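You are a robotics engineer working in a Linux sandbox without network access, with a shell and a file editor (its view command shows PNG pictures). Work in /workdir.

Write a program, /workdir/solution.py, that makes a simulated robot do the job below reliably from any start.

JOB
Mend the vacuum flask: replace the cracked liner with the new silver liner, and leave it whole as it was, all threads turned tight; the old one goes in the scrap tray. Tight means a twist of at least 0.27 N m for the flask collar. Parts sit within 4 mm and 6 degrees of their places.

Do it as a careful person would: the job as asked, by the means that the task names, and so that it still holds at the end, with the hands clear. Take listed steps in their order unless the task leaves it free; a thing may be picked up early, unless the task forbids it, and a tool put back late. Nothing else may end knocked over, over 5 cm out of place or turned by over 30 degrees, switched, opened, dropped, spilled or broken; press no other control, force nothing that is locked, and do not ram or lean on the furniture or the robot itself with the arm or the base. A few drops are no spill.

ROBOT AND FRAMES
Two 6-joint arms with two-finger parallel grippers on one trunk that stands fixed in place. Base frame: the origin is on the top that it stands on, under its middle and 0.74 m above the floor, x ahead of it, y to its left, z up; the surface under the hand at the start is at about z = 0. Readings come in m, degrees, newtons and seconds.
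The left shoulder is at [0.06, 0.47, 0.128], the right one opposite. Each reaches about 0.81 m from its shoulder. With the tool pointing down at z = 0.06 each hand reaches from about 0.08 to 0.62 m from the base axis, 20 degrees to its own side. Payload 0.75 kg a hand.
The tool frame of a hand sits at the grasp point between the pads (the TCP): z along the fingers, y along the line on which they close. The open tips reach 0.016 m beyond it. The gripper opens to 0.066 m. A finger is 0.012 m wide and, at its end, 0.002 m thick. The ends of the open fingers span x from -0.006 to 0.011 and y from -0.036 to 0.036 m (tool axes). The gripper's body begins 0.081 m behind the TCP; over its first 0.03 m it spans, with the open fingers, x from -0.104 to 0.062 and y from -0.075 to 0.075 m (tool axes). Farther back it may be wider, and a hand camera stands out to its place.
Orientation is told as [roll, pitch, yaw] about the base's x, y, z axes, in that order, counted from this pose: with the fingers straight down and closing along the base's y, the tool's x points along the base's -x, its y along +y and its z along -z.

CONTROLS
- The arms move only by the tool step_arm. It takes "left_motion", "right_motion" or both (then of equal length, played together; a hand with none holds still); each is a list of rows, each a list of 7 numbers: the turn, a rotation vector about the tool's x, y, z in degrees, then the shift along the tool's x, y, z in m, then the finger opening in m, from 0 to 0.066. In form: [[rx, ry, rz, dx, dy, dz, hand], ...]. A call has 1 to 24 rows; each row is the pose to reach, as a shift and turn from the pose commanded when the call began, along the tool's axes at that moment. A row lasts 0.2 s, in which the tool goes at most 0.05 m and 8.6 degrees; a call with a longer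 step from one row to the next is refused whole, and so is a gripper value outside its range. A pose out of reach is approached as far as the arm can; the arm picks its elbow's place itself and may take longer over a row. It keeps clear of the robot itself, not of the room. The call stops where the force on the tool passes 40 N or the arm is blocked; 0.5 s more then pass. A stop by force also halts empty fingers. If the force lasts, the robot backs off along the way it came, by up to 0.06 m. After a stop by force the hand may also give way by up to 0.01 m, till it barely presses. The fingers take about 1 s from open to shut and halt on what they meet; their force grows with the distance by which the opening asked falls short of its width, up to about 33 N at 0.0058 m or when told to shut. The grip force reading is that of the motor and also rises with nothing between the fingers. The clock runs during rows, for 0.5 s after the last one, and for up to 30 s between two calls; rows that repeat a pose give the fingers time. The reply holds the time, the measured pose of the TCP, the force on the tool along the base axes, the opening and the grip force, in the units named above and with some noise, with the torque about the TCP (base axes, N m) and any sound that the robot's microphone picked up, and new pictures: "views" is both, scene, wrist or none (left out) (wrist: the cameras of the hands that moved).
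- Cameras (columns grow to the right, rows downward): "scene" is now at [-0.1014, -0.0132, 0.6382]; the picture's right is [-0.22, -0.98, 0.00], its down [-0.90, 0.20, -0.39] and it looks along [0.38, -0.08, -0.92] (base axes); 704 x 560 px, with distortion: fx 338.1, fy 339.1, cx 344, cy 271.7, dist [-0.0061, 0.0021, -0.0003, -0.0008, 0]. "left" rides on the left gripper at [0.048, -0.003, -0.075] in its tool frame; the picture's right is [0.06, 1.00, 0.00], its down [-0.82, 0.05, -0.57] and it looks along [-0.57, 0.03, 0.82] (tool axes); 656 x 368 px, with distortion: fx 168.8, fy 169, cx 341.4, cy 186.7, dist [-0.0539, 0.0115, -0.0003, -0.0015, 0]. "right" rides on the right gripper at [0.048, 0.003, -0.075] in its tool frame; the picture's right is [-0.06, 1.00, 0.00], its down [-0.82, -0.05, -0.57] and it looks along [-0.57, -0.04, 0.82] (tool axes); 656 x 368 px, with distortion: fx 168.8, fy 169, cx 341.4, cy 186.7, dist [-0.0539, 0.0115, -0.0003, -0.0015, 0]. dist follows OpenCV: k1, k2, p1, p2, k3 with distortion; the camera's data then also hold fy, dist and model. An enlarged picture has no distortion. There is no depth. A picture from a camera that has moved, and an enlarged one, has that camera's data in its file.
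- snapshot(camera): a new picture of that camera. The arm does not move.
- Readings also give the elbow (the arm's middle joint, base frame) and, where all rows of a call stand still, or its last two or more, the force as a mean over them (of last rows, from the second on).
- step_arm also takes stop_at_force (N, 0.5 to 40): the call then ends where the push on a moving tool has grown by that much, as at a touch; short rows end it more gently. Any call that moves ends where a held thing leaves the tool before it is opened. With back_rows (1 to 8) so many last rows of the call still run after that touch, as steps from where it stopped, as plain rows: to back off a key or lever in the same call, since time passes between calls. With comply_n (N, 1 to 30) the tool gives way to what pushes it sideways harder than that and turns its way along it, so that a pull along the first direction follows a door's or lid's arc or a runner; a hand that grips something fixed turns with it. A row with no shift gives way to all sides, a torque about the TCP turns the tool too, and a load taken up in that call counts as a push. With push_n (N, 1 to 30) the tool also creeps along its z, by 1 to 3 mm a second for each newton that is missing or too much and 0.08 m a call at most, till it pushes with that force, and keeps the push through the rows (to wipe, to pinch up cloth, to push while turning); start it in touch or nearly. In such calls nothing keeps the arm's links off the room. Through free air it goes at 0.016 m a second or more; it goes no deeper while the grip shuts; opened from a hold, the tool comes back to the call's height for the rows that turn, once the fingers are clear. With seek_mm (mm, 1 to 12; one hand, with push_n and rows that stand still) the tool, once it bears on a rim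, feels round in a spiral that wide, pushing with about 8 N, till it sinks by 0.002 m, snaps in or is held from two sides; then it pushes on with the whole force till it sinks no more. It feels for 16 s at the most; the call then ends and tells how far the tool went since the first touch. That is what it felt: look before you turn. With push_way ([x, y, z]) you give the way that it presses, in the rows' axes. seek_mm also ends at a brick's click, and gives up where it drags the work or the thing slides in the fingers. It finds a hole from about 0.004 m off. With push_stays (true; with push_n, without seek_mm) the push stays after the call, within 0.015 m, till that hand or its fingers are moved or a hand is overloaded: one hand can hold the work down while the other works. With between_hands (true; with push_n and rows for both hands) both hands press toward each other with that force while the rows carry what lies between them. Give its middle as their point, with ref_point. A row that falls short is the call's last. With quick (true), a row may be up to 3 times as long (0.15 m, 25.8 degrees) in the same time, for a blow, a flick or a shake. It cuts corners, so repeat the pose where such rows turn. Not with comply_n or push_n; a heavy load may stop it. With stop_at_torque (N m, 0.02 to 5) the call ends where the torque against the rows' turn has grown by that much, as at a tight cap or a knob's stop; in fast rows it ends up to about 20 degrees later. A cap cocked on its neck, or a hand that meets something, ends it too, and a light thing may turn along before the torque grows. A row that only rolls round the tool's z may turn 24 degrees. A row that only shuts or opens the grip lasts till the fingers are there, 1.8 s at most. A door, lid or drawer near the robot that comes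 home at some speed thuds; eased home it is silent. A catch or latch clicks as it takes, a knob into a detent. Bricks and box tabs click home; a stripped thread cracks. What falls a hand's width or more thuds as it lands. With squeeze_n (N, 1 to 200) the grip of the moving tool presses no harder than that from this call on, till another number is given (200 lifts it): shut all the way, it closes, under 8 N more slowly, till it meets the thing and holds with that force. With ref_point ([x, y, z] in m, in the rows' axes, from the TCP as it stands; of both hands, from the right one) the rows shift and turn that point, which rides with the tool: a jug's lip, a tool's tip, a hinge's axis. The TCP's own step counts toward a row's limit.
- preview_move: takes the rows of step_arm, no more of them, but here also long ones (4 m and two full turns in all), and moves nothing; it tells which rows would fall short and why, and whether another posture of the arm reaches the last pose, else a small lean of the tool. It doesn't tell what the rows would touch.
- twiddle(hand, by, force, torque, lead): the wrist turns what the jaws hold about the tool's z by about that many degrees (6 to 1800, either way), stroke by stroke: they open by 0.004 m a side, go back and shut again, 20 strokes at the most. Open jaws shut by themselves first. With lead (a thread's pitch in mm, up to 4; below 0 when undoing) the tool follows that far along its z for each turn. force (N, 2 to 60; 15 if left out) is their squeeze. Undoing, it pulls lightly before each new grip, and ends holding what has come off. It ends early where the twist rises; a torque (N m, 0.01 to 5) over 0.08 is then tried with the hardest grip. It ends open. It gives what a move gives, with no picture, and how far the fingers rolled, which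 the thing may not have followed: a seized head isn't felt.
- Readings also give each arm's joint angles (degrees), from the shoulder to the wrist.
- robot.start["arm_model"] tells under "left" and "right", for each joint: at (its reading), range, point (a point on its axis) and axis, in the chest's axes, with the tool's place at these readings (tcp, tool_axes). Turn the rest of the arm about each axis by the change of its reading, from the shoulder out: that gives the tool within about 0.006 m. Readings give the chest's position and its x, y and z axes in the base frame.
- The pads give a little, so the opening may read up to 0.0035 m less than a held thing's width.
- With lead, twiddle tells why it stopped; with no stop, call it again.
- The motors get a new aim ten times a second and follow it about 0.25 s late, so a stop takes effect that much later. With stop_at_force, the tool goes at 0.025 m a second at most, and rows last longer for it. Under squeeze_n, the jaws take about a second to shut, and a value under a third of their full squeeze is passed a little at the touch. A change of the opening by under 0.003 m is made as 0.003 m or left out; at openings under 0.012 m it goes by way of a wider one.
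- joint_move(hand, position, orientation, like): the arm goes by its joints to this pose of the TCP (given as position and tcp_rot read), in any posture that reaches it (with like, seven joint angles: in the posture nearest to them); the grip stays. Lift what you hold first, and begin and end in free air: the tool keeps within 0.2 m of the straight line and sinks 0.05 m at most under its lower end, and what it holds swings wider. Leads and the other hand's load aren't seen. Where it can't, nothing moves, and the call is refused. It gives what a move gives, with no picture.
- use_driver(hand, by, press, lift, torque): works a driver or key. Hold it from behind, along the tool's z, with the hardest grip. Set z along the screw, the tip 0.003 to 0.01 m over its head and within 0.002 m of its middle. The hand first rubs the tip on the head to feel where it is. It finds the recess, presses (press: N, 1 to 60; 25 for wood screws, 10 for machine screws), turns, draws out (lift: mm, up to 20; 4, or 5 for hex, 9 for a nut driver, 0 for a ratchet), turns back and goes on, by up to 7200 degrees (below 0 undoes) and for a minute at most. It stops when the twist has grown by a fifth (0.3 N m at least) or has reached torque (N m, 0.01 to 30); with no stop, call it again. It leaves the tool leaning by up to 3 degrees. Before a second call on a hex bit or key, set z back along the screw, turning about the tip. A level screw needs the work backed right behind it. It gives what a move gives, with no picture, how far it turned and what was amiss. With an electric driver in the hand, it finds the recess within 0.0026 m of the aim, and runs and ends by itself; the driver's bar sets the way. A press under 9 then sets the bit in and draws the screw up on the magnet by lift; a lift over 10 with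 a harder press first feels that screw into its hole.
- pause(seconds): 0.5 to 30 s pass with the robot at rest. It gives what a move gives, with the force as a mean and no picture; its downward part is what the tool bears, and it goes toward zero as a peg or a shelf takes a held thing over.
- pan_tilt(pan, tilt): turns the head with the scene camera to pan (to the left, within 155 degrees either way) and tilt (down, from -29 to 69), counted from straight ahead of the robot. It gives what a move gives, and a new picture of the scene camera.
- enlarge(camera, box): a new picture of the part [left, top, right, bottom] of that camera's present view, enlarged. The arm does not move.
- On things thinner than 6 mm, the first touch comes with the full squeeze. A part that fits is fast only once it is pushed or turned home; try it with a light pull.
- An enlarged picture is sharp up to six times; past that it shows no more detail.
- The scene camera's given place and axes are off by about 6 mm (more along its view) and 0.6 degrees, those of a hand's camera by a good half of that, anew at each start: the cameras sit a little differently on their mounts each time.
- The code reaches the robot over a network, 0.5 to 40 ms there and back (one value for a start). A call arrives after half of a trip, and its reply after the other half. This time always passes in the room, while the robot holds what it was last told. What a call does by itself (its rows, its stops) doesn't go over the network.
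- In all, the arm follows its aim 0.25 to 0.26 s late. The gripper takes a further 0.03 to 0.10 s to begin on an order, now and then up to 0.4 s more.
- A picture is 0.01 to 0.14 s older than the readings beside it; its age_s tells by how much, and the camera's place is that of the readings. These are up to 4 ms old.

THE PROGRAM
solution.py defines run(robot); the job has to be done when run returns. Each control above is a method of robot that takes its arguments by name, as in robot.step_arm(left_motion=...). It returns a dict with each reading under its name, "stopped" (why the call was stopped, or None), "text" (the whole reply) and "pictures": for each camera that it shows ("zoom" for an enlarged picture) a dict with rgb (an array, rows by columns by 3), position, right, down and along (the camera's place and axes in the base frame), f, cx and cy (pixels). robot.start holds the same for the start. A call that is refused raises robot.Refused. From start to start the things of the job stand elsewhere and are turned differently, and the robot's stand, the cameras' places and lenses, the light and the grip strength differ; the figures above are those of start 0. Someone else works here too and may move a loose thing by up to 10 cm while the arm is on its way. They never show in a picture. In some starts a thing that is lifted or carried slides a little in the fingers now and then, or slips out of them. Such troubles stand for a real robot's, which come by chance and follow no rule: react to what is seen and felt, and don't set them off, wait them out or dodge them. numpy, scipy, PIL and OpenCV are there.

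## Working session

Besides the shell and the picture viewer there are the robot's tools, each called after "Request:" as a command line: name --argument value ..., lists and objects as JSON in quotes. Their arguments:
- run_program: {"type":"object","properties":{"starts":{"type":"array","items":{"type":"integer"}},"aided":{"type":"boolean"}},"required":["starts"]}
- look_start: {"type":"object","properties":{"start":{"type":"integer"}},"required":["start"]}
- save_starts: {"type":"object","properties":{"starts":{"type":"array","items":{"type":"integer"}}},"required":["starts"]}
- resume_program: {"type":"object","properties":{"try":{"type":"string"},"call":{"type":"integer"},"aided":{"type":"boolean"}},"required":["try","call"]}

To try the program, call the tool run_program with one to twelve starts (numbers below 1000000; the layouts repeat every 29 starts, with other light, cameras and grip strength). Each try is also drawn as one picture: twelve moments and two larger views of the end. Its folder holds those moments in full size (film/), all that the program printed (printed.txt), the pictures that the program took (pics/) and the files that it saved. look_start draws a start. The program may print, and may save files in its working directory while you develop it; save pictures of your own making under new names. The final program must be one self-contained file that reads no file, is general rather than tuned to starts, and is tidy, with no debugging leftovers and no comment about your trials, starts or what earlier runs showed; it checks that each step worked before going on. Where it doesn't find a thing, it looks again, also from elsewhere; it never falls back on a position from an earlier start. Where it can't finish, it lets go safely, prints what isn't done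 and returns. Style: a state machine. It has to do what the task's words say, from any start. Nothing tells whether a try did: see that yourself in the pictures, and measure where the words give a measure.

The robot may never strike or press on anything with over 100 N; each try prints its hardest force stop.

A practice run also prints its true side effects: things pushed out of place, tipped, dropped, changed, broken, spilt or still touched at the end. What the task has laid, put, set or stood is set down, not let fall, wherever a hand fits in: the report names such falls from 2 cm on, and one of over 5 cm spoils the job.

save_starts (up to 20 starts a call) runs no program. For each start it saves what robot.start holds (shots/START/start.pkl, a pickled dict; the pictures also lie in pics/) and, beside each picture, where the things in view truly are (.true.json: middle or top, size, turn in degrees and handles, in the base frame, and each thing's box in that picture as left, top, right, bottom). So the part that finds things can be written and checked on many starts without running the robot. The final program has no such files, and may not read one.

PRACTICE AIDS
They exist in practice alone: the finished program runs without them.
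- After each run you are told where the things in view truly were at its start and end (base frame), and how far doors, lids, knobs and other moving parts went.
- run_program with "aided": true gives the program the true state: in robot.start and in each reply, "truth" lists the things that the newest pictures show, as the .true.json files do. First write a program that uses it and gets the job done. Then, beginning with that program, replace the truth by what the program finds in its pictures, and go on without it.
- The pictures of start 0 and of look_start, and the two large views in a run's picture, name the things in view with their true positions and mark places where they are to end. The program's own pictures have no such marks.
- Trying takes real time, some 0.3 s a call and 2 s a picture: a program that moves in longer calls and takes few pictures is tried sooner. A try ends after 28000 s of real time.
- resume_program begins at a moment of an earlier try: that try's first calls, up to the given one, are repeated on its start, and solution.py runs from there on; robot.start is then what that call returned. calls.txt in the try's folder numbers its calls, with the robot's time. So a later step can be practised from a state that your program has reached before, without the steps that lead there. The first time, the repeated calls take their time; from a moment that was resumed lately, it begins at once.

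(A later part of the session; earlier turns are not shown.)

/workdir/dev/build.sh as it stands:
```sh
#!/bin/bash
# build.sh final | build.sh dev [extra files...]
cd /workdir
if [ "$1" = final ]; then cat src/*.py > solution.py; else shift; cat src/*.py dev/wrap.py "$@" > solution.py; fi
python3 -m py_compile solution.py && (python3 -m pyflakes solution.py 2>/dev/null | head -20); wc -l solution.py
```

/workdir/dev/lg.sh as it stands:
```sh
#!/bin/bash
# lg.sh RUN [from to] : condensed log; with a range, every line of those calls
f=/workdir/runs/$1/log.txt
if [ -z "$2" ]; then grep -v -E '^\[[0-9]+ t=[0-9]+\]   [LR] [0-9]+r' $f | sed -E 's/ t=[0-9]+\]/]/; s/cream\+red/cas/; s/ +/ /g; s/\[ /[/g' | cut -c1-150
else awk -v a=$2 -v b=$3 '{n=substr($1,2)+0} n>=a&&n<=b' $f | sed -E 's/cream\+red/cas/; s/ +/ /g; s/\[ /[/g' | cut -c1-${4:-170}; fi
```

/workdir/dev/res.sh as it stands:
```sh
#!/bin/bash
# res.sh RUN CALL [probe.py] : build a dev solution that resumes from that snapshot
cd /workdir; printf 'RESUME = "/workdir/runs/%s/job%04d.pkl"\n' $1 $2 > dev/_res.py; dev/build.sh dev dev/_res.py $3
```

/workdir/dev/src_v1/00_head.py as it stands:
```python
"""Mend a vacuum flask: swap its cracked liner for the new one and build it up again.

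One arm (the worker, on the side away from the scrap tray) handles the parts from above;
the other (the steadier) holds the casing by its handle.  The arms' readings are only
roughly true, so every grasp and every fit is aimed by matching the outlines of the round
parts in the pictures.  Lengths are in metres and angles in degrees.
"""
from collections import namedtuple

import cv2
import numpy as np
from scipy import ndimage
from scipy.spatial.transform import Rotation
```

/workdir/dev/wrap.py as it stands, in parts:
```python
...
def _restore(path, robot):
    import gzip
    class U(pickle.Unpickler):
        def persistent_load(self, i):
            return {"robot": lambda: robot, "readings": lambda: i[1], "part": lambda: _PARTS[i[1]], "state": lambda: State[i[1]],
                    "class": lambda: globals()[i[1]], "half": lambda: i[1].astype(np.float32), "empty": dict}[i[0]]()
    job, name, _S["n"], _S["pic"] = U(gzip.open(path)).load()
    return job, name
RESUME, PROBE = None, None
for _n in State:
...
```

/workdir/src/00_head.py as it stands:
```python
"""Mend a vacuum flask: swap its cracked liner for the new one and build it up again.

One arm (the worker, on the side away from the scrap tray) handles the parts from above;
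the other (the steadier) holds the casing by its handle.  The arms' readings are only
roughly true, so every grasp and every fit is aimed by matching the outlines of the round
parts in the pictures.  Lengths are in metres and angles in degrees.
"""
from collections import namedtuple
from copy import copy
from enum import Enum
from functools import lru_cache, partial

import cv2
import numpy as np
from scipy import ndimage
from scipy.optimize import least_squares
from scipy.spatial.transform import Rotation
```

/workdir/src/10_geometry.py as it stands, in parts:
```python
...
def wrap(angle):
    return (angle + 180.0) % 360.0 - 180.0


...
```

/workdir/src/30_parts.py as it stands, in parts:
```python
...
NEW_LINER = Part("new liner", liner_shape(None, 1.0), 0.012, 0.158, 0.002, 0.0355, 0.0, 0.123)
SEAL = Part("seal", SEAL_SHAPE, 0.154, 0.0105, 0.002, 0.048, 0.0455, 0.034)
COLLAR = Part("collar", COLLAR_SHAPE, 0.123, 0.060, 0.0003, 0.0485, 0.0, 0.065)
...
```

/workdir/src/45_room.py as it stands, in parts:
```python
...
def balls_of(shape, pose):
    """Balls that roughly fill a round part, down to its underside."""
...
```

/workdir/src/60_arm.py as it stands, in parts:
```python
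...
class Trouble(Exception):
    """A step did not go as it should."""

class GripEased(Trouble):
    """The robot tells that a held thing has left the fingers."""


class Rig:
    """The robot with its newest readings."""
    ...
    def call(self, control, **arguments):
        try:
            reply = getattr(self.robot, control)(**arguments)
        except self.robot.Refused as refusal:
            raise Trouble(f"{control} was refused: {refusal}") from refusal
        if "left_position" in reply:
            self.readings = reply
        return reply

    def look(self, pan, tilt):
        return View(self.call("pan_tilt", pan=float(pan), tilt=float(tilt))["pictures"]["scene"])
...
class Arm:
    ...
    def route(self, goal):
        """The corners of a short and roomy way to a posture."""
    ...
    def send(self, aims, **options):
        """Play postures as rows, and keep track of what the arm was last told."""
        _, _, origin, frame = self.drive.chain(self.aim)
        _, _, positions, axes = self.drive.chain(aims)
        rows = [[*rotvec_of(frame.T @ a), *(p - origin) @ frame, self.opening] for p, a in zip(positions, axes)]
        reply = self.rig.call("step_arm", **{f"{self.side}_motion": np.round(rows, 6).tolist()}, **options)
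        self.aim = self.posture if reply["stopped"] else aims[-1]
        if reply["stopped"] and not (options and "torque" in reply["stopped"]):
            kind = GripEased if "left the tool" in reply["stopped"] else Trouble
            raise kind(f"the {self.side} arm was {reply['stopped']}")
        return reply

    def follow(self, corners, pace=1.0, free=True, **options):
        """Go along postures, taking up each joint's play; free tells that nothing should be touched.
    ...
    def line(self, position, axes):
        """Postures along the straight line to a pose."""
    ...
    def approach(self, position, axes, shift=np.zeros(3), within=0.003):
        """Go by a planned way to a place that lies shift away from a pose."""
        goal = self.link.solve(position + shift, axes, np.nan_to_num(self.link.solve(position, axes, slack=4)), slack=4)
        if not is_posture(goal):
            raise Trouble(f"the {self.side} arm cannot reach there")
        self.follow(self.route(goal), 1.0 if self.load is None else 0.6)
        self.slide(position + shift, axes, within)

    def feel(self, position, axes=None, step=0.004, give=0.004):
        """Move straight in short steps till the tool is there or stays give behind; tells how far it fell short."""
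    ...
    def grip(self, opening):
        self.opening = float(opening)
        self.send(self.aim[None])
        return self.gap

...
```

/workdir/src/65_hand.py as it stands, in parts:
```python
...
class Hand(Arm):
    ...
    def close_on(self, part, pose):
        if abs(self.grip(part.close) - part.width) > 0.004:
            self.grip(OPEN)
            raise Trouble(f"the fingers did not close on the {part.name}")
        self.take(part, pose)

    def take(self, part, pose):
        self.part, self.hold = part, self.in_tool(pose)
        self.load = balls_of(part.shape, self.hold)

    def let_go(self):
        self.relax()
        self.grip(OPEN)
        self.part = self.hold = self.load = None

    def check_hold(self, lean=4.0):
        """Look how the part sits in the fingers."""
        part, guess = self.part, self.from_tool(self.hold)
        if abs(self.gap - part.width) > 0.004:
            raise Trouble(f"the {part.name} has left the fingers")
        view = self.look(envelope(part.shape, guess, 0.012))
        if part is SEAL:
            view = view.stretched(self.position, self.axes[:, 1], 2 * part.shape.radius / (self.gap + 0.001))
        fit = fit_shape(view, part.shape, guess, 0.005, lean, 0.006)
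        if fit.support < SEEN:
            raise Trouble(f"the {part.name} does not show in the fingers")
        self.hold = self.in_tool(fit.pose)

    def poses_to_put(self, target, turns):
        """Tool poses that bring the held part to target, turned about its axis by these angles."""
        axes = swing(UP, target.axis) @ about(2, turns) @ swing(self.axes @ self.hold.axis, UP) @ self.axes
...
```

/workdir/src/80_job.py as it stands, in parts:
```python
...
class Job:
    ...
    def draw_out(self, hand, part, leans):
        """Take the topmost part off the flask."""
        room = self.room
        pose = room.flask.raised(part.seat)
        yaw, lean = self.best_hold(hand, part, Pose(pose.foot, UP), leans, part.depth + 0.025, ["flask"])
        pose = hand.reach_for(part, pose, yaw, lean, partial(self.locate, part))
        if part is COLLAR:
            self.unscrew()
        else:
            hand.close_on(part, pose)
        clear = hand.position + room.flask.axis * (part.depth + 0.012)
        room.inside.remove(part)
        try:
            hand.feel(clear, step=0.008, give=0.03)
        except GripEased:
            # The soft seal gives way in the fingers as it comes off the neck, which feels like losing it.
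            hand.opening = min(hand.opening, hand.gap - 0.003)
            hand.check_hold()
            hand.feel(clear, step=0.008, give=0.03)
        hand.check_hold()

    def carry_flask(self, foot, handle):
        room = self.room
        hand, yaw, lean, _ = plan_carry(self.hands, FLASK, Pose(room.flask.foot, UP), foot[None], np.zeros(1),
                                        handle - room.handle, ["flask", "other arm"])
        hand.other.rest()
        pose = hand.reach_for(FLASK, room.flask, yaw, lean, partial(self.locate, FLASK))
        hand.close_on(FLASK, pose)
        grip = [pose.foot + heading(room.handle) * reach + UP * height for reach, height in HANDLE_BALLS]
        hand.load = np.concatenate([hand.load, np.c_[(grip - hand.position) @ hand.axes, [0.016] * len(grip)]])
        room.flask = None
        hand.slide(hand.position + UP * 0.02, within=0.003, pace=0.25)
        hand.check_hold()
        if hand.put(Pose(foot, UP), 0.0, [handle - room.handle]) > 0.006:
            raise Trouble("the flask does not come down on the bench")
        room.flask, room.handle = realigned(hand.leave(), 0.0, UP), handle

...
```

```bash
cd /workdir && python3 - <<'E'
p='src/30_parts.py'; s=open(p).read()
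s=s.replace("0.154, 0.0105, 0.002, 0.048, 0.0455, 0.034","0.154, 0.0105, 0.002, 0.048, 0.049, 0.034")
open(p,'w').write(s)
p='src/00_head.py'; s=open(p).read()
s=s.replace("from copy import copy","from contextlib import suppress\nfrom copy import copy")
open(p,'w').write(s)
p='src/80_job.py'; s=open(p).read()
a=s.index("        try:\n            hand.feel(clear"); b=s.index("    def carry_flask")
s=s[:a]+'''        if part is SEAL:
            # Squeezed harder, the soft seal would pinch the neck; as it comes off it gives way, as if lost.
            with suppress(GripEased):
                hand.follow(hand.line(clear, hand.axes), free=False)
            hand.grip(part.close - 0.004)
        hand.feel(clear, step=0.008, give=0.03)
        hand.check_hold()

'''+s[b:]
open(p,'w').write(s)
p='src/65_hand.py'; s=open(p).read()
s=s.replace('''        if abs(self.grip(part.close) - part.width) > 0.004:
''','''        if part is SEAL:
            self.grip(part.close)
        if abs(self.grip(part.close) - part.width) > 0.004:
''')
open(p,'w').write(s)
E
dev/res.sh 037_start9 192
```

```text
2074 solution.py
```

Request:
resume_program --try "runs/037_start9" --call 192 --aided true

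```text
start 9: the program ran to its end; ended at 369 s after 13 calls; force stops 0; side effects: vf seal is still touched; vf case is still touched; picture: runs/038_start9/film.png
truly, at the start (base frame, m): flask casing middle [0.196, -0.123, 0.068], turned -92.0 degrees; new silver liner middle [0.027, -0.218, 0.088], turned 73.0 degrees; flask collar middle [0.197, -0.098, 0.157], turned -92.0 degrees; flask cup middle [0.197, -0.098, 0.194], turned -92.0 degrees; scrap top [0.033, 0.193, 0.004], turned -92.0 degrees; liner holder middle [0.152, -0.3, 0.02], turned -90.0 degrees; leaflet middle [0.402, -0.03, 0.133], turned -79.0 degrees
truly, at the end (base frame, m): flask casing middle [0.177, -0.101, 0.068], turned 65.0 degrees; new silver liner middle [0.027, -0.218, 0.088], turned 73.0 degrees; rubber seal middle [0.167, -0.127, 0.207], turned 72.0 degrees; cork middle [0.298, -0.379, 0.018], turned 29.0 degrees; flask collar middle [0.4, -0.339, 0.034], turned -167.0 degrees; flask cup middle [0.298, -0.277, 0.024], turned 44.0 degrees; cracked liner middle [0.166, -0.126, 0.1], turned 72.0 degrees; scrap top [0.033, 0.193, 0.004], turned -92.0 degrees; leaflet middle [0.402, -0.03, 0.133], turned -79.0 degrees; liner holder middle [0.152, -0.3, 0.02], turned -90.0 degrees; scrap tray middle [0.033, 0.193, 0.02], turned -92.0 degrees
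Could not take the topmost part off: the seal has left the fingers.
Not done.
```

```bash
cd /workdir && dev/lg.sh 038_start9 199 210 190
```

```text
[199 t=361] R 4r p=[164.6 -130.1 176.6] q=[72.6 0.6 99.2 0.5 81.1 -125. ] F=[-0.6, 0.4, 2.4] Mz=-0.06 gap=65.8/0 
[200 t=363] R 4r p=[164.3 -130.1 170.8] q=[72.7 1. 99.9 0.5 80.2 -124.5] F=[-0.7, 1.4, 3.2] Mz=0.01 gap=65.8/0 
[200 t=363] > feel short -0.6 off [0.2 0.3 -0.6]
[201 t=364] R 1r p=[163.8 -129.6 168.9] q=[72.9 1. 100.2 0.2 79.7 -124.3] F=[0.0, 2.8, 6.7] Mz=-0.02 gap=51.0/10 
[202 t=365] R 1r p=[163.8 -129.7 168.9] q=[72.9 1. 100.3 0.2 79.7 -124.3] F=[0.7, 2.2, 6.6] Mz=0.0 gap=51.0/10 
[203 t=367] R 5r p=[163.8 -129.4 214.2] q=[72.9 0. 92.8 0.2 88.1 -124.3] F=[0.0, 2.6, 1.7] Mz=0.04 gap=48.2/1 stopped in row 5 (right hand): the held thing left the tool; the commanded pose 
[204 t=368] R 1r p=[163.7 -129.4 214.2] q=[72.8 0. 92.8 0.4 88.1 -124.3] F=[-0.4, 0.2, -0.2] Mz=-0.01 gap=43.9/1 
[205 t=369] R 5r p=[163.4 -130.6 220.2] q=[72.9 -1. 92.7 0.3 88.1 -124.3] F=[0.9, 2.5, -2.5] Mz=0.05 gap=43.9/2 
[205 t=369] > feel short -4.7 off [-0.6 -0.9 5.3]
[205 t=369] !! TROUBLE the seal has left the fingers
[205 t=369] == RECOVER inside=['cracked liner']
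[205 t=369] == GIVE_UP inside=['cracked liner']
[205 t=369] cpu 4
```

```bash
cd /workdir && python3 - <<'E'
p='src/65_hand.py'; s=open(p).read()
s=s.replace('''        if abs(self.gap - part.width) > 0.004:
            raise Trouble(f"the {part.name} has left''','''        if part is not SEAL and abs(self.gap - part.width) > 0.004:
            raise Trouble(f"the {part.name} has left''')
open(p,'w').write(s)
E
dev/res.sh 037_start9 192
```

```text
2074 solution.py
```

Request:
resume_program --try "runs/037_start9" --call 192 --aided true

```text
start 9: the program ran to its end; ended at 605 s after 170 calls; force stops 0; side effects: vf seal is still touched; vf case is still touched; picture: runs/039_start9/film.png
truly, at the start (base frame, m): flask casing middle [0.196, -0.123, 0.068], turned -92.0 degrees; new silver liner middle [0.027, -0.218, 0.088], turned 73.0 degrees; flask collar middle [0.197, -0.098, 0.157], turned -92.0 degrees; flask cup middle [0.197, -0.098, 0.194], turned -92.0 degrees; scrap top [0.033, 0.193, 0.004], turned -92.0 degrees; liner holder middle [0.152, -0.3, 0.02], turned -90.0 degrees; leaflet middle [0.402, -0.03, 0.133], turned -79.0 degrees
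truly, at the end (base frame, m): flask casing middle [0.175, -0.102, 0.068], turned 67.0 degrees; new silver liner middle [0.165, -0.123, 0.101], turned 46.0 degrees; rubber seal middle [0.301, -0.479, 0.014], turned -2.0 degrees; cork middle [0.298, -0.379, 0.018], turned 29.0 degrees; flask collar middle [0.4, -0.339, 0.034], turned -167.0 degrees; flask cup middle [0.298, -0.277, 0.024], turned 44.0 degrees; cracked liner middle [0.033, 0.233, 0.092], turned 57.0 degrees; scrap top [0.033, 0.193, 0.004], turned -92.0 degrees; leaflet middle [0.402, -0.03, 0.133], turned -79.0 degrees; liner holder middle [0.152, -0.3, 0.02], turned -90.0 degrees; scrap tray middle [0.033, 0.193, 0.02], turned -92.0 degrees
Could not put the next part in: the right arm was stopped in row 4 (right hand): the held thing left the tool; the commanded pose is now the measured one.
Not done.
```

```bash
cd /workdir && dev/lg.sh 039_start9 352 370 190; ls runs/039_start9/job*;  tail -3 runs/039_start9/calls.txt
```

```text
[352 t=592] fit#51 orange top=[304.9 -482.2 8.6] d=[5.2 -2.9 -0.9] ax=[-0.7 0.3] sup=0.96 sc=0.91
[353 t=594] R 4r p=[303.9 -478.6 31.2] q=[-2.7 -6.3 138.6 1.1 49. 39.5] F=[1.1, 0.6, 3.6] Mz=-0.03 gap=65.9/0 
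[354 t=596] R 4r p=[306.8 -481.6 32.3] q=[-3.1 -6.3 138.2 0.7 48.8 39.4] F=[0.2, 0.3, -4.7] Mz=-0.03 gap=65.9/0 
[355 t=597] R 4r p=[304.3 -482.6 32.7] q=[-3.3 -6.7 138.7 0.6 48.8 39.3] F=[5.6, -0.1, -3.1] Mz=0.01 gap=65.9/0 
[356 t=597] fit#52 orange top=[304.6 -482.1 9.5] d=[-0.3 0.1 0.9] ax=[-0.4 0.2] sup=0.78 sc=0.86
[357 t=599] R 5r p=[305.6 -482.2 25.7] q=[-3. -5.3 138.9 0.4 47.4 39.1] F=[0.0, 0.8, 3.8] Mz=-0.02 gap=65.9/0 
[358 t=600] R 4r p=[305.2 -481.9 20.2] q=[-3. -4.4 139.3 0.4 46.1 39.1] F=[1.5, 0.2, 3.7] Mz=0.0 gap=65.9/0 
[359 t=602] R 4r p=[305.6 -482. 16. ] q=[-3. -3.7 139.6 0.4 45. 38.7] F=[-0.7, 1.5, 11.3] Mz=0.06 gap=65.6/0 
[359 t=602] > feel short 0.1 off [1. 0.4 0.2]
[360 t=603] R 1r p=[305.5 -482.3 16. ] q=[-3.1 -3.7 139.6 0.4 45. 38.9] F=[-1.6, 2.2, 11.2] Mz=0.09 gap=49.9/4 
[361 t=604] R 1r p=[305.5 -482.3 16. ] q=[-3.1 -3.7 139.6 0.4 45. 38.9] F=[-1.2, 0.8, 12.3] Mz=0.1 gap=49.9/4 
[362 t=605] R 6r p=[304.7 -482.2 25.5] q=[-3.3 -5.2 138.9 0.8 47.6 39.2] F=[-2.5, -0.2, -0.8] Mz=0.0 gap=48.7/0 stopped in row 4 (right hand): the held thing left the tool; the commanded pos
[362 t=605] !! TROUBLE the right arm was stopped in row 4 (right hand): the held thing left the tool; the commanded pose is now the measured one
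[362 t=605] == RECOVER inside=['new liner']
[362 t=605] == GIVE_UP inside=['new liner']
[362 t=605] cpu 23
runs/039_start9/job0192.pkl
runs/039_start9/job0221.pkl
runs/039_start9/job0286.pkl
runs/039_start9/job0298.pkl
runs/039_start9/job0347.pkl
runs/039_start9/job0362.pkl
360 602.8 s step_arm
361 603.5 s step_arm
362 605.2 s step_arm
```

```bash
cd /workdir && python3 - <<'E'
p='src/60_arm.py'; s=open(p).read()
s=s.replace('''

class GripEased(Trouble):
    """The robot tells that a held thing has left the fingers."""
''','')
a=s.index('        self.aim = self.posture if reply["stopped"]'); b=s.index("        return reply\n\n    def follow")
s=s[:a]+'''        stop = reply["stopped"]
        self.aim = self.posture if stop else aims[-1]
        if stop and self.soft_load and "left the tool" in stop:
            # A soft thing that gives way in the fingers feels lost; the next look at it tells.
            self.opening = self.gap
        elif stop and not (options and "torque" in stop):
            raise Trouble(f"the {self.side} arm was {stop}")
'''+s[b:]
s=s.replace("        self.load = None\n","        self.load, self.soft_load = None, False\n")
s=s.replace('''        self.follow(self.route(goal), 1.0 if self.load is None else 0.6)
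''','''        if not any(self.follow(self.route(goal), 1.0 if self.load is None else 0.6) for _ in range(3)):
            raise Trouble(f"the {self.side} arm does not get there")
''')
open(p,'w').write(s)
p='src/65_hand.py'; s=open(p).read()
s=s.replace('''        if part is SEAL:
            self.grip(part.close)
        if abs(self.grip''','''        if abs(self.grip''')
s=s.replace('''        self.load = balls_of(part.shape, self.hold)
''','''        self.load, self.soft_load = balls_of(part.shape, self.hold), part is SEAL
''')
s=s.replace('''        self.part = self.hold = self.load = None
''','''        self.part, self.hold, self.load, self.soft_load = None, None, None, False
''')
s=s.replace("if part is not SEAL and abs","if not self.soft_load and abs").replace('''        if part is SEAL:
            view = view.str''','''        if self.soft_load:
            view = view.str''')
open(p,'w').write(s)
p='src/80_job.py'; s=open(p).read()
s=s.replace('''            # Squeezed harder, the soft seal would pinch the neck; as it comes off it gives way, as if lost.
            with suppress(GripEased):
                hand.follow(hand.line(clear, hand.axes), free=False)
''','''            # Squeezed any harder before it is off, the soft seal would pinch the liner's neck.
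            hand.follow(hand.line(clear, hand.axes), free=False)
''')
open(p,'w').write(s)
p='src/00_head.py'; s=open(p).read()
s=s.replace("from contextlib import suppress\n","")
open(p,'w').write(s)
p='src/30_parts.py'; s=open(p).read()
s=s.replace("0.154, 0.0105, 0.002, 0.048","0.154, 0.0125, 0.002, 0.049")
open(p,'w').write(s)
p='dev/wrap.py'; s=open(p).read()
s=s.replace('''    return job, name
''','''    for h in job.hands: h.__dict__.setdefault("soft_load", False)
    return job, name
''')
open(p,'w').write(s)
E
dev/res.sh 039_start9 347; head -3 runs/039_start9/calls.txt
```

```text
2071 solution.py
1 0.9 s joint_move
2 1.6 s joint_move
3 3.6 s step_arm
```

Request:
resume_program --try "runs/039_start9" --call 347 --aided true

```text
start 9: the program ran to its end; ended at 1016 s after 268 calls; force stops 0; side effects: none; picture: runs/040_start9/film.png
truly, at the start (base frame, m): flask casing middle [0.196, -0.123, 0.068], turned -92.0 degrees; new silver liner middle [0.027, -0.218, 0.088], turned 73.0 degrees; flask collar middle [0.197, -0.098, 0.157], turned -92.0 degrees; flask cup middle [0.197, -0.098, 0.194], turned -92.0 degrees; scrap top [0.033, 0.193, 0.004], turned -92.0 degrees; liner holder middle [0.152, -0.3, 0.02], turned -90.0 degrees; leaflet middle [0.402, -0.03, 0.133], turned -79.0 degrees
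truly, at the end (base frame, m): flask casing middle [0.193, -0.12, 0.068], turned -101.0 degrees; new silver liner middle [0.198, -0.095, 0.1], turned -122.0 degrees; rubber seal middle [0.197, -0.096, 0.16], turned -92.0 degrees; cork middle [0.197, -0.095, 0.19], turned -80.0 degrees; flask collar middle [0.197, -0.095, 0.157], turned 113.0 degrees; flask cup middle [0.197, -0.095, 0.194], turned -75.0 degrees; cracked liner middle [0.033, 0.233, 0.092], turned 57.0 degrees; scrap top [0.033, 0.193, 0.004], turned -92.0 degrees; liner holder middle [0.152, -0.3, 0.02], turned -90.0 degrees
The flask is mended.
```

```bash
cd /workdir; dev/lg.sh 040_start9 | cut -c1-110
```

```text
[347] == PUT_ON inside=['new liner']
[349] fit#49 cas top=[169.1 -124.8 134.7] d=[0.4 0.7 1. ] ax=[0.1 0.5] sup=0.84 sc=0.77
[350] fit#50 None top=[169. -123.2 188.7] d=[-0.2 1.1 1.1] ax=[-0. 0.4] sup=0.81 sc=0.80
[354] fit#51 orange top=[304.6 -482.3 8.3] d=[4.9 -2.9 -1.2] ax=[-0.6 0.4] sup=0.96 sc=0.91
[357] fit#52 orange top=[304.6 -482.2 9.3] d=[0. 0.1 1. ] ax=[-0.4 0.1] sup=0.77 sc=0.86
[362] > feel short -1.1 off [-0.2 0.9 -1.1]
[365] fit#53 orange top=[305.6 -480.3 24.4] d=[0.4 1. 0.1] ax=[-0.6 0.1] sup=0.74 sc=0.77
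[365] > check_hold seal touch@[1.5 0.7 6.7] tilt [0.6 0.1]
[369] fit#54 orange top=[170.7 -122.9 216.7] d=[-0.3 -0.3 -2.3] ax=[0.3 0.3] sup=0.70 sc=0.60
[369] > check_hold seal touch@[1.8 0.6 9. ] tilt [0.4 -0.5]
[382] > feel short 0.8 off [0.1 -0.1 0.8]
[382] > put short -1.2 target [169. -123.5 154.7]
[387] > feel short -3.3 off [0.1 -0. 3.3]
[387] == PUT_ON inside=['new liner', 'seal']
[389] fit#55 cas top=[169.4 -124.8 134.8] d=[0.4 -0. 0.1] ax=[-0. 0.5] sup=0.79 sc=0.76
[391] fit#56 cream top=[402.9 -341.2 67.1] d=[3.2 -1.5 1.3] ax=[-0.3 0.1] sup=0.76 sc=0.81
[393] fit#57 cream top=[402.8 -340.9 67.4] d=[-0.1 0.3 0.3] ax=[-0.4 0.1] sup=0.71 sc=0.77
[397] > feel short 0.1 off [-0.7 -0.2 0.1]
[400] fit#58 cream top=[402. -341.8 82.3] d=[-0.3 -0.8 -1.3] ax=[-0.3 -0.2] sup=0.70 sc=0.75
[400] > check_hold collar touch@[-0.2 0.3 7.6] tilt [0. -0.6]
[403] fit#59 cream top=[170.9 -125.6 277.2] d=[-0.2 -0. -0.1] ax=[-0.9 0.2] sup=0.79 sc=0.74
[403] > check_hold collar touch@[0.1 0.5 7.8] tilt [-0. -0.7]
[411] > feel short -0.2 off [0.6 -0.1 -0.2]
[415] > feel short -1.0 off [-0.3 0.1 -1. ]
[418] > feel short 0.8 off [-0.9 0.5 0.8]
[418] > put short -1.2 target [169.4 -124.9 130.8]
[424] fit#60 cream top=[167.7 -126.6 194.9] d=[-1.8 -2.2 5.1] ax=[-0.2 0.3] sup=0.75 sc=0.72
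[427] > grip_collar height 5.1
[434] fit#61 cream top=[166.3 -127.4 191.5] d=[-3.1 -3. 1.7] ax=[-0.1 0.1] sup=0.74 sc=0.72
[436] > grip_collar height 1.7
[443] fit#62 cream top=[163.3 -124.9 188.1] d=[-6.2 -0.5 -1.7] ax=[-0.2 0.1] sup=0.75 sc=0.70
[450] > grip_collar height -1.7
[463] > feel short 0.5 off [0.1 -0.1 -0.5]
[463] == PUT_ON inside=['new liner', 'seal', 'collar']
[465] fit#63 cas+cream top=[154.6 -119.6 188.4] d=[-14.8 4.8 -1.4] ax=[0.3 -0.7] sup=0.69 sc=0.64
[471] fit#64 cork top=[299.2 -379.6 35. ] d=[-0.7 0.3 -1.1] ax=[0. -0.1] sup=0.87 sc=0.91
[476] fit#65 cork top=[299.2 -379.7 35.3] d=[-0.1 -0.1 0.4] ax=[-0.1 -0.2] sup=0.93 sc=0.89
[480] > feel short -0.5 off [-1.1 0.1 -0.4]
[484] fit#66 cork top=[297.4 -378.6 51.7] d=[-2.6 0.6 0.6] ax=[-0.2 -1.3] sup=0.91 sc=0.86
[484] > check_hold cork touch@[1.8 1.2 6. ] tilt [1.4 0.5]
[491] fit#67 cork top=[154.4 -121.1 248.3] d=[-0.4 1. 0.1] ax=[-2. 1.5] sup=0.86 sc=0.75
[491] > check_hold cork touch@[1.2 1. 5.9] tilt [-2.2 0.8]
[505] > feel short 3.4 off [0.1 1.4 3.4]
[505] > put short 1.4 target [154.5 -119.3 170.4]
[511] > feel short -0.7 off [-0.6 -0.2 0.7]
[511] == PUT_ON inside=['new liner', 'seal', 'collar', 'cork']
[513] fit#68 cas+cream+cork top=[153.9 -117.3 206.4] d=[-0.8 2.5 0.1] ax=[0.1 0.1] sup=0.84 sc=0.76
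[517] fit#69 red top=[299.9 -278.5 46.3] d=[-1.1 -0.1 -0.6] ax=[0. -0.1] sup=0.90 sc=0.91
[520] fit#70 red top=[299.5 -278.6 46.5] d=[-0.3 -0.1 0.2] ax=[-0.1 -0.3] sup=0.89 sc=0.88
[525] > feel short 0.7 off [-0.2 -0. 0.7]
[529] fit#71 red top=[299. -277.2 64. ] d=[-1.4 0.3 0.4] ax=[-0.3 -0.7] sup=0.91 sc=0.88
[529] > check_hold cup touch@[1.6 1.1 8.1] tilt [0.6 0.1]
[535] fit#72 red top=[153.2 -116.9 273. ] d=[-0.2 0.3 0.1] ax=[0.1 0.1] sup=0.78 sc=0.72
[535] > check_hold cup touch@[1.2 1. 8.1] tilt [0.7 0.2]
[555] > feel short 3.9 off [-0. 0.6 3.9]
[555] > put short 1.9 target [153.8 -117.4 168.4]
[562] > feel short 0.6 off [-0.4 -0.1 -0.6]
[576] > feel short 0.9 off [0.1 -0.3 -0.8]
[577] == RETURN_FLASK inside=['new liner', 'seal', 'collar', 'cork', 'cup']
[586] fit#73 cas+cream+red top=[153.4 -117.4 215.3] d=[-0.6 -0.1 -0.1] ax=[-0. 0.] sup=0.86 sc=0.78
[590] fit#74 cas+cream+red top=[153.4 -117.5 215.9] d=[0. -0.1 0.6] ax=[-0. 0.1] sup=0.91 sc=0.79
[595] > feel short 1.9 off [0.2 0.3 1.9]
[598] fit#75 cas+cream+red top=[153.7 -118.3 234.6] d=[-0.1 -1. 0.7] ax=[-0.1 -0.2] sup=0.83 sc=0.73
[598] > check_hold flask touch@[2.2 1. 8.7] tilt [-0. -0.]
[601] fit#76 cas+cream+red top=[202.6 -94.1 234. ] d=[-0.1 -0.2 -0. ] ax=[0.3 0.3] sup=0.93 sc=0.82
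[601] > check_hold flask touch@[2.3 0.7 8.7] tilt [-0. -0.]
[607] > feel short 1.1 off [0.7 -0.1 1.2]
[607] > put short -0.8 target [202.4 -94.7 0.3]
[614] > feel short -0.8 off [-0. 1.1 0.8]
[614] == CHECK inside=['new liner', 'seal', 'collar', 'cork', 'cup']
[615] cpu 28
```

View /workdir/runs/040_start9/film.png

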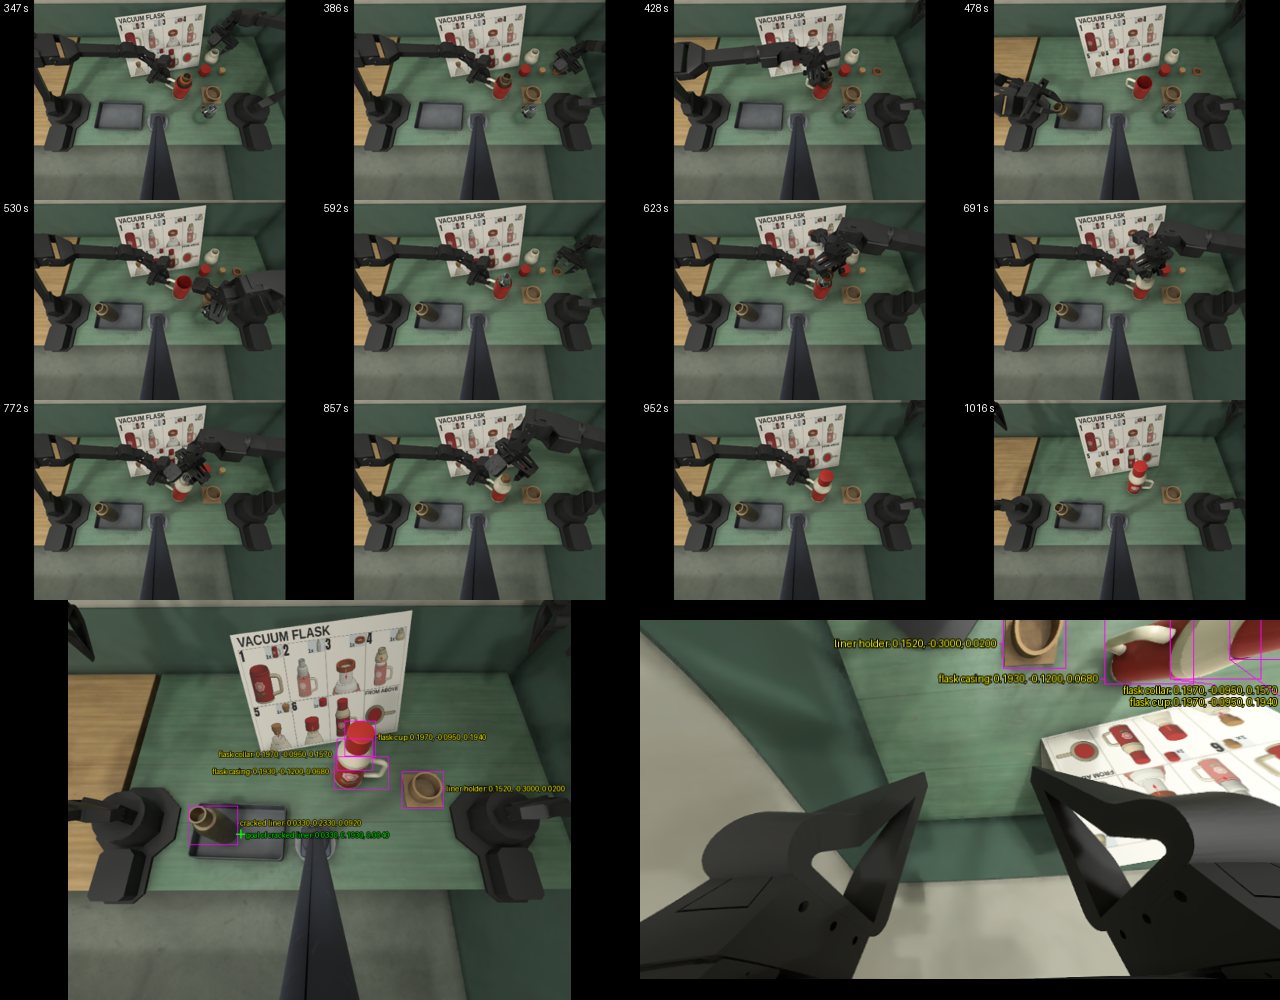

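```bash
cd /workdir && dev/lg.sh 040_start9 418 463 150 | sed -E 's/q=\[([^ ]+ ){5}/q6=[/' ; dev/lg.sh 040_start9 562 577 150 | sed -E 's/q=\[[^]]*\]//'
```

```text
[418 t=694] R 4r p=[166.9 -125.2 197.1] q6=[42.8] F=[0.1, -0.4, 7.3] Mz=0.01 gap=48.1/33 
[418 t=694] > feel short 0.8 off [-0.9 0.5 0.8]
[418 t=694] > put short -1.2 target [169.4 -124.9 130.8]
[419 t=698] R 18r p=[166.6 -125.6 196.1] q6=[159.7] F=[0.3, 1.4, 8.0] Mz=0.04 gap=48.0/33 {'stop_at_torque': 0.3} 
[420 t=700] R 4r p=[166.5 -125.6 196.2] q6=[160. ] F=[0.7, 0.0, -1.3] Mz=0.01 gap=48.0/33 
[421 t=701] R 1r p=[166.5 -125.6 196.3] q6=[160. ] F=[0.7, -0.5, -0.1] Mz=0.02 gap=66.0/0 
[422 t=706] R 22r p=[166.5 -125.8 196.8] q6=[-10.6] F=[1.3, 3.1, 0.1] Mz=-0.01 gap=66.0/0 
[423 t=710] R 21r p=[166.2 -125.8 197.1] q6=[-160. ] F=[1.2, 3.0, 1.1] Mz=-0.01 gap=66.0/0 
[424 t=710] fit#60 cream top=[167.7 -126.6 194.9] d=[-1.8 -2.2 5.1] ax=[-0.2 0.3] sup=0.75 sc=0.72
[425 t=712] R 4r p=[165.7 -128.9 198.4] q6=[-160.1] F=[2.8, 7.8, 3.1] Mz=0.03 gap=66.0/0 
[426 t=714] R 4r p=[165.4 -127.7 194.8] q6=[-160.1] F=[-1.2, -0.6, 1.3] Mz=0.0 gap=66.0/0 
[427 t=715] R 1r p=[165.4 -127.7 194.7] q6=[-160.1] F=[-0.7, -1.0, 4.5] Mz=0.01 gap=48.8/32 
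[427 t=715] > grip_collar height 5.1
[428 t=720] R 22r p=[166.7 -126.4 192.9] q6=[10.4] F=[1.0, 1.0, 0.9] Mz=0.06 gap=48.8/33 {'stop_at_torque': 0.3} 
[429 t=725] R 21r p=[165. -127.6 191.1] q6=[159.7] F=[-0.6, -1.0, 4.2] Mz=0.09 gap=48.8/34 {'stop_at_torque': 0.3} 
[430 t=726] R 4r p=[165. -127.6 191.2] q6=[160. ] F=[1.3, 3.4, -0.1] Mz=0.02 gap=48.8/33 
[431 t=728] R 1r p=[165.3 -127.7 191.1] q6=[160. ] F=[0.2, -0.1, 0.7] Mz=0.05 gap=65.8/0 
[432 t=733] R 22r p=[165.8 -127.9 191.7] q6=[-10.5] F=[0.4, -2.5, -3.4] Mz=-0.02 gap=65.8/0 
[433 t=737] R 21r p=[165.6 -127. 191.8] q6=[-160.2] F=[0.4, 3.6, 0.9] Mz=-0.01 gap=65.8/0 
[434 t=737] fit#61 cream top=[166.3 -127.4 191.5] d=[-3.1 -3. 1.7] ax=[-0.1 0.1] sup=0.74 sc=0.72
[435 t=739] R 4r p=[164.7 -128.1 193. ] q6=[-159.9] F=[1.2, 4.9, -1.3] Mz=-0.01 gap=65.8/0 
[436 t=741] R 1r p=[164.1 -129.2 194.2] q6=[-159.8] F=[1.1, 3.6, -0.5] Mz=0.12 gap=47.8/33 
[436 t=741] > grip_collar height 1.7
[437 t=746] R 22r p=[162.9 -128.2 192.8] q6=[10.4] F=[-0.5, 0.2, 2.9] Mz=0.06 gap=47.8/33 {'stop_at_torque': 0.3} 
[438 t=750] R 21r p=[162.9 -127.8 191.2] q6=[122.3] F=[0.1, -1.2, 2.4] Mz=-0.59 gap=47.8/33 {'stop_at_torque': 0.3} stopped in 
[439 t=751] R 4r p=[163.6 -128.2 191.3] q6=[121.3] F=[0.3, -2.8, 0.2] Mz=-0.35 gap=47.8/32 
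[440 t=752] R 1r p=[163.6 -128.1 191.3] q6=[120.1] F=[1.7, 3.1, 0.7] Mz=-0.03 gap=65.8/0 
[441 t=755] R 13r p=[162.5 -128.1 191.6] q6=[22.1] F=[0.2, 1.7, 0.9] Mz=-0.04 gap=65.8/0 
[442 t=758] R 13r p=[162.8 -128. 191.7] q6=[-61.8] F=[0.3, 1.5, 0.1] Mz=-0.02 gap=65.8/0 
[443 t=758] fit#62 cream top=[163.3 -124.9 188.1] d=[-6.2 -0.5 -1.7] ax=[-0.2 0.1] sup=0.75 sc=0.70
[444 t=760] R 4r p=[161.3 -126.4 188.2] q6=[-63.3] F=[-1.0, -6.3, -3.0] Mz=0.01 gap=65.8/0 
[445 t=762] R 4r p=[161.4 -125.8 188.4] q6=[-64.3] F=[-1.8, -6.5, -3.1] Mz=-0.03 gap=65.8/0 
[446 t=763] R 4r p=[160.9 -126.8 190.3] q6=[-64. ] F=[0.8, 3.4, -2.4] Mz=0.0 gap=65.8/0 
[447 t=764] R 4r p=[161.1 -125.6 188.9] q6=[-63.2] F=[-2.5, -6.6, -3.6] Mz=0.03 gap=65.8/0 
[448 t=766] R 4r p=[162.2 -125.5 188.9] q6=[-62.6] F=[-0.9, -1.6, -0.3] Mz=-0.02 gap=65.8/0 
[449 t=767] R 4r p=[160.7 -125.5 189.1] q6=[-62. ] F=[2.2, 7.5, 2.4] Mz=0.0 gap=65.8/0 
[450 t=769] R 1r p=[160.9 -125.3 189.1] q6=[-61.7] F=[1.3, 4.8, 0.2] Mz=-0.01 gap=48.2/33 
[450 t=769] > grip_collar height -1.7
[451 t=769] R 1r p=[159.7 -125. 189.1] q6=[-60. ] F=[1.9, 7.8, 0.9] Mz=0.32 gap=48.1/33 
[452 t=770] R 1r p=[158.6 -124.4 189.1] q6=[-57.9] F=[1.4, 8.8, 0.6] Mz=0.55 gap=48.1/33 
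[453 t=771] R 1r p=[158.1 -124.2 189.1] q6=[-55. ] F=[1.5, 7.7, -0.1] Mz=0.56 gap=48.1/33 
[454 t=772] R 1r p=[158. -124.2 189.3] q6=[-52.1] F=[0.3, 8.4, 0.2] Mz=0.59 gap=48.1/33 
[455 t=772] R 1r p=[157.5 -123.9 189.4] q6=[-49.4] F=[0.5, 8.4, -0.2] Mz=0.69 gap=47.9/32 
[456 t=773] R 1r p=[156.6 -123.3 189.5] q6=[-46.7] F=[0.0, 8.1, 0.9] Mz=0.69 gap=47.8/31 
[457 t=774] R 1r p=[155.6 -122.8 189.7] q6=[-43.8] F=[-1.6, 8.2, 0.7] Mz=0.81 gap=47.8/32 
[458 t=775] R 4r p=[155.5 -122.7 189.7] q6=[-43.6] F=[1.7, 5.3, 3.5] Mz=0.05 gap=47.8/32 
[459 t=777] R 1r p=[154.6 -122.8 189.8] q6=[-43.5] F=[-0.9, -1.2, -0.9] Mz=0.01 gap=65.8/0 
[460 t=778] R 5r p=[154.8 -123.6 196.1] q6=[-45. ] F=[-0.5, 0.6, -4.5] Mz=-0.02 gap=65.8/0 
[461 t=780] R 4r p=[154.6 -123.3 203.3] q6=[-43.5] F=[1.4, -0.7, -4.4] Mz=0.03 gap=65.8/0 
[462 t=781] R 4r p=[154.6 -123.4 209.4] q6=[-45. ] F=[0.5, -0.5, -4.5] Mz=-0.02 gap=65.8/0 
[463 t=782] R 4r p=[154.9 -123.2 216.6] q6=[-43.3] F=[-2.1, -6.1, -3.1] Mz=0.03 gap=65.8/0 
[463 t=782] > feel short 0.5 off [0.1 -0.1 -0.5]
[463 t=782] == PUT_ON inside=['new liner', 'seal', 'collar']
[562 t=930] R 5r p=[151.6 -116.1 245.1]  F=[-2.9, -6.5, -4.1] Mz=-0.02 gap=66.0/0 
[562 t=930] > feel short 0.6 off [-0.4 -0.1 -0.6]
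[563 t=931] R 1r p=[151.9 -116. 245.3]  F=[-1.7, -3.3, -1.0] Mz=-0.05 gap=20.4/0 
[564 t=932] R 4r p=[150.3 -116.5 239.4]  F=[2.6, 7.5, 3.7] Mz=0.03 gap=20.4/0 
[565 t=933] R 2r p=[150.1 -116.6 236.8]  F=[2.6, 7.8, 3.8] Mz=0.03 gap=20.4/0 
[566 t=934] R 2r p=[149.7 -116.3 233.7]  F=[2.5, 7.2, 3.2] Mz=0.01 gap=20.3/0 
[567 t=935] R 2r p=[149.5 -116.7 233.6]  F=[1.5, 8.2, 6.0] Mz=-0.02 gap=20.3/0 
[568 t=936] R 2r p=[149.5 -116.8 233.6]  F=[1.6, 6.0, 8.8] Mz=-0.01 gap=20.4/0 
[569 t=937] R 2r p=[149.4 -117.1 233.6]  F=[1.3, 5.8, 11.2] Mz=0.04 gap=20.4/0 
[570 t=938] R 2r p=[149.3 -117.5 233.5]  F=[0.8, 5.3, 15.1] Mz=-0.01 gap=20.4/0 
[571 t=939] R 2r p=[148.8 -117.8 233. ]  F=[1.3, 4.2, 15.4] Mz=-0.01 gap=20.5/0 
[572 t=940] R 2r p=[148.8 -117.6 233. ]  F=[-0.5, 2.7, 18.6] Mz=-0.01 gap=20.5/0 
[573 t=941] R 2r p=[148.8 -117.6 233. ]  F=[0.6, 2.2, 22.8] Mz=0.03 gap=20.5/0 
[574 t=942] R 2r p=[149.1 -117.7 232.7]  F=[1.4, 3.2, 26.5] Mz=0.02 gap=20.3/0 heard: snap
[575 t=943] R 5r p=[149.2 -117.7 233.3]  F=[1.0, 2.1, 2.7] Mz=-0.01 gap=20.5/0 
[576 t=945] R 5r p=[150.3 -116.3 250.1]  F=[-2.5, -7.1, -4.7] Mz=-0.02 gap=20.4/0 
[576 t=945] > feel short 0.9 off [0.1 -0.3 -0.8]
[577 t=946] R 1r p=[150.5 -116.3 250.1]  F=[0.5, 1.0, 0.7] Mz=0.0 gap=65.6/0 
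[577 t=946] == RETURN_FLASK inside=['new liner', 'seal', 'collar', 'cork', 'cup']
```

```bash
cd /workdir && dev/lg.sh 037_start9 70 82 150 | sed -E 's/q=\[[^]]*\]//'; dev/lg.sh 037_start9 104 114 150 | sed -E 's/q=\[[^]]*\]//';  dev/lg.sh 040_start9 500 507 150 | sed -E 's/q=\[[^]]*\]//'; grep -h -o "heard: [a-z ]*" runs/03[4-9]*/log.txt runs/04*/log.txt | sort | uniq -c
```

```text
[70 t=133] R 4r p=[161.2 -119.2 214.9]  F=[1.8, 7.2, 2.5] Mz=0.02 gap=66.0/0 
[71 t=134] R 4r p=[161.2 -119.6 209.7]  F=[1.0, 6.2, 3.2] Mz=0.02 gap=66.0/0 
[71 t=134] > feel short 2.1 off [0.1 -0.8 2.1]
[72 t=136] R 1r p=[161.5 -119.9 209.4]  F=[2.1, 7.2, 4.5] Mz=0.01 gap=56.5/34 
[73 t=137] R 5r p=[161.1 -120. 218. ]  F=[-0.2, 1.7, -2.4] Mz=-0.01 gap=56.5/33 heard: pop
[74 t=139] R 4r p=[162.4 -120.8 224.3]  F=[-0.5, -0.3, -4.9] Mz=-0.03 gap=56.5/33 
[75 t=140] R 4r p=[160.9 -120.2 231. ]  F=[-2.3, -6.0, -3.7] Mz=-0.01 gap=56.5/33 
[76 t=141] R 4r p=[161.6 -120.7 237.5]  F=[-2.3, -6.6, -3.8] Mz=-0.01 gap=56.5/33 
[77 t=143] R 4r p=[161.5 -120.4 245.6]  F=[-1.9, -6.1, -3.9] Mz=0.01 gap=56.5/33 
[78 t=144] R 5r p=[161.9 -120.6 253.8]  F=[0.5, 4.7, 0.2] Mz=-0.06 gap=56.5/33 
[79 t=146] R 4r p=[161.1 -120. 259.1]  F=[-1.7, -6.4, -4.9] Mz=-0.01 gap=56.5/33 
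[79 t=146] > feel short 0.3 off [-0.4 0. -0.3]
[80 t=146] fit#19 red top=[161.4 -120.3 266.1] d=[-0.1 -0.8 0.5] ax=[-0.5 -0.2] sup=0.54 sc=0.58
[80 t=146] > check_hold cup touch@[1.9 0.5 9.4] tilt [0.5 0.2]
[81 t=150] R 14r p=[296.1 -282.5 330.8]  F=[0.4, 0.8, 3.8] Mz=0.0 gap=56.5/33 
[82 t=153] R 14r p=[300.3 -280. 59.9]  F=[0.2, 0.7, 2.6] Mz=-0.01 gap=56.5/33 
[104 t=184] R 5r p=[160.7 -119.9 221.3]  F=[1.1, 8.0, 2.8] Mz=0.06 gap=66.0/0 
[105 t=185] R 5r p=[160.9 -120. 213.9]  F=[1.0, 1.5, 3.4] Mz=0.02 gap=66.0/0 
[106 t=187] R 4r p=[160.4 -119.5 208.9]  F=[0.5, 0.7, 3.7] Mz=-0.01 gap=66.0/0 
[106 t=187] > feel short 0.4 off [-0.1 0.3 0.4]
[107 t=188] R 1r p=[160.1 -119.2 208.4]  F=[2.0, 3.5, 9.0] Mz=0.03 gap=33.1/34 
[108 t=190] R 6r p=[159.2 -119.8 217.8]  F=[-0.2, 0.8, -4.1] Mz=-0.02 gap=33.1/33 
[109 t=191] R 5r p=[161.8 -119.9 224.4]  F=[-2.3, -7.2, -3.9] Mz=0.0 gap=33.1/34 
[110 t=193] R 5r p=[160. -120.5 231.6]  F=[0.8, 0.2, -4.3] Mz=0.02 gap=33.1/33 
[111 t=194] R 4r p=[160.5 -119.9 238.7]  F=[-1.0, -5.9, -4.5] Mz=0.01 gap=33.1/33 
[111 t=194] > feel short -0.3 off [0.3 -0.6 0.3]
[112 t=194] fit#23 cork top=[160.6 -121.3 237.6] d=[-1.6 -0. 0.5] ax=[-0.2 -0.1] sup=0.89 sc=0.74
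[112 t=194] > check_hold cork touch@[2.9 1. 7.4] tilt [0.2 0.2]
[113 t=199] R 15r p=[295.7 -362.2 301.8]  F=[4.3, 2.0, 3.5] Mz=0.03 gap=33.1/33 
[114 t=202] R 14r p=[302.1 -378.5 58.4]  F=[0.9, 0.6, 3.3] Mz=0.04 gap=33.1/33 
[500 t=838] R 4r p=[153.5 -120.3 222. ]  F=[1.7, 9.1, 3.1] Mz=-0.01 gap=33.1/33 
[501 t=840] R 5r p=[153.5 -119.6 218.2]  F=[1.3, 1.3, 3.8] Mz=0.01 gap=33.1/33 
[502 t=841] R 4r p=[153.3 -119. 215. ]  F=[0.6, 1.0, 3.8] Mz=0.02 gap=33.1/33 
[503 t=843] R 5r p=[152.9 -118.9 211.8]  F=[2.3, 8.1, 2.2] Mz=0.01 gap=33.1/33 
[504 t=844] R 4r p=[152.9 -119.3 209.3]  F=[1.7, 8.9, 2.8] Mz=-0.02 gap=33.1/33 
[505 t=845] R 5r p=[153.4 -118.1 207.3]  F=[0.8, 3.3, 12.8] Mz=0.03 gap=33.1/33 
[505 t=845] > feel short 3.4 off [0.1 1.4 3.4]
[505 t=845] > put short 1.4 target [154.5 -119.3 170.4]
[506 t=847] R 4r p=[153.5 -118.7 207.4]  F=[-0.9, -2.2, -2.9] Mz=-0.02 gap=33.1/34 
[507 t=848] R 1r p=[153.4 -118.6 207.6]  F=[0.5, -0.1, -1.6] Mz=-0.02 gap=66.0/0 
      7 heard: pop
      2 heard: snap
```

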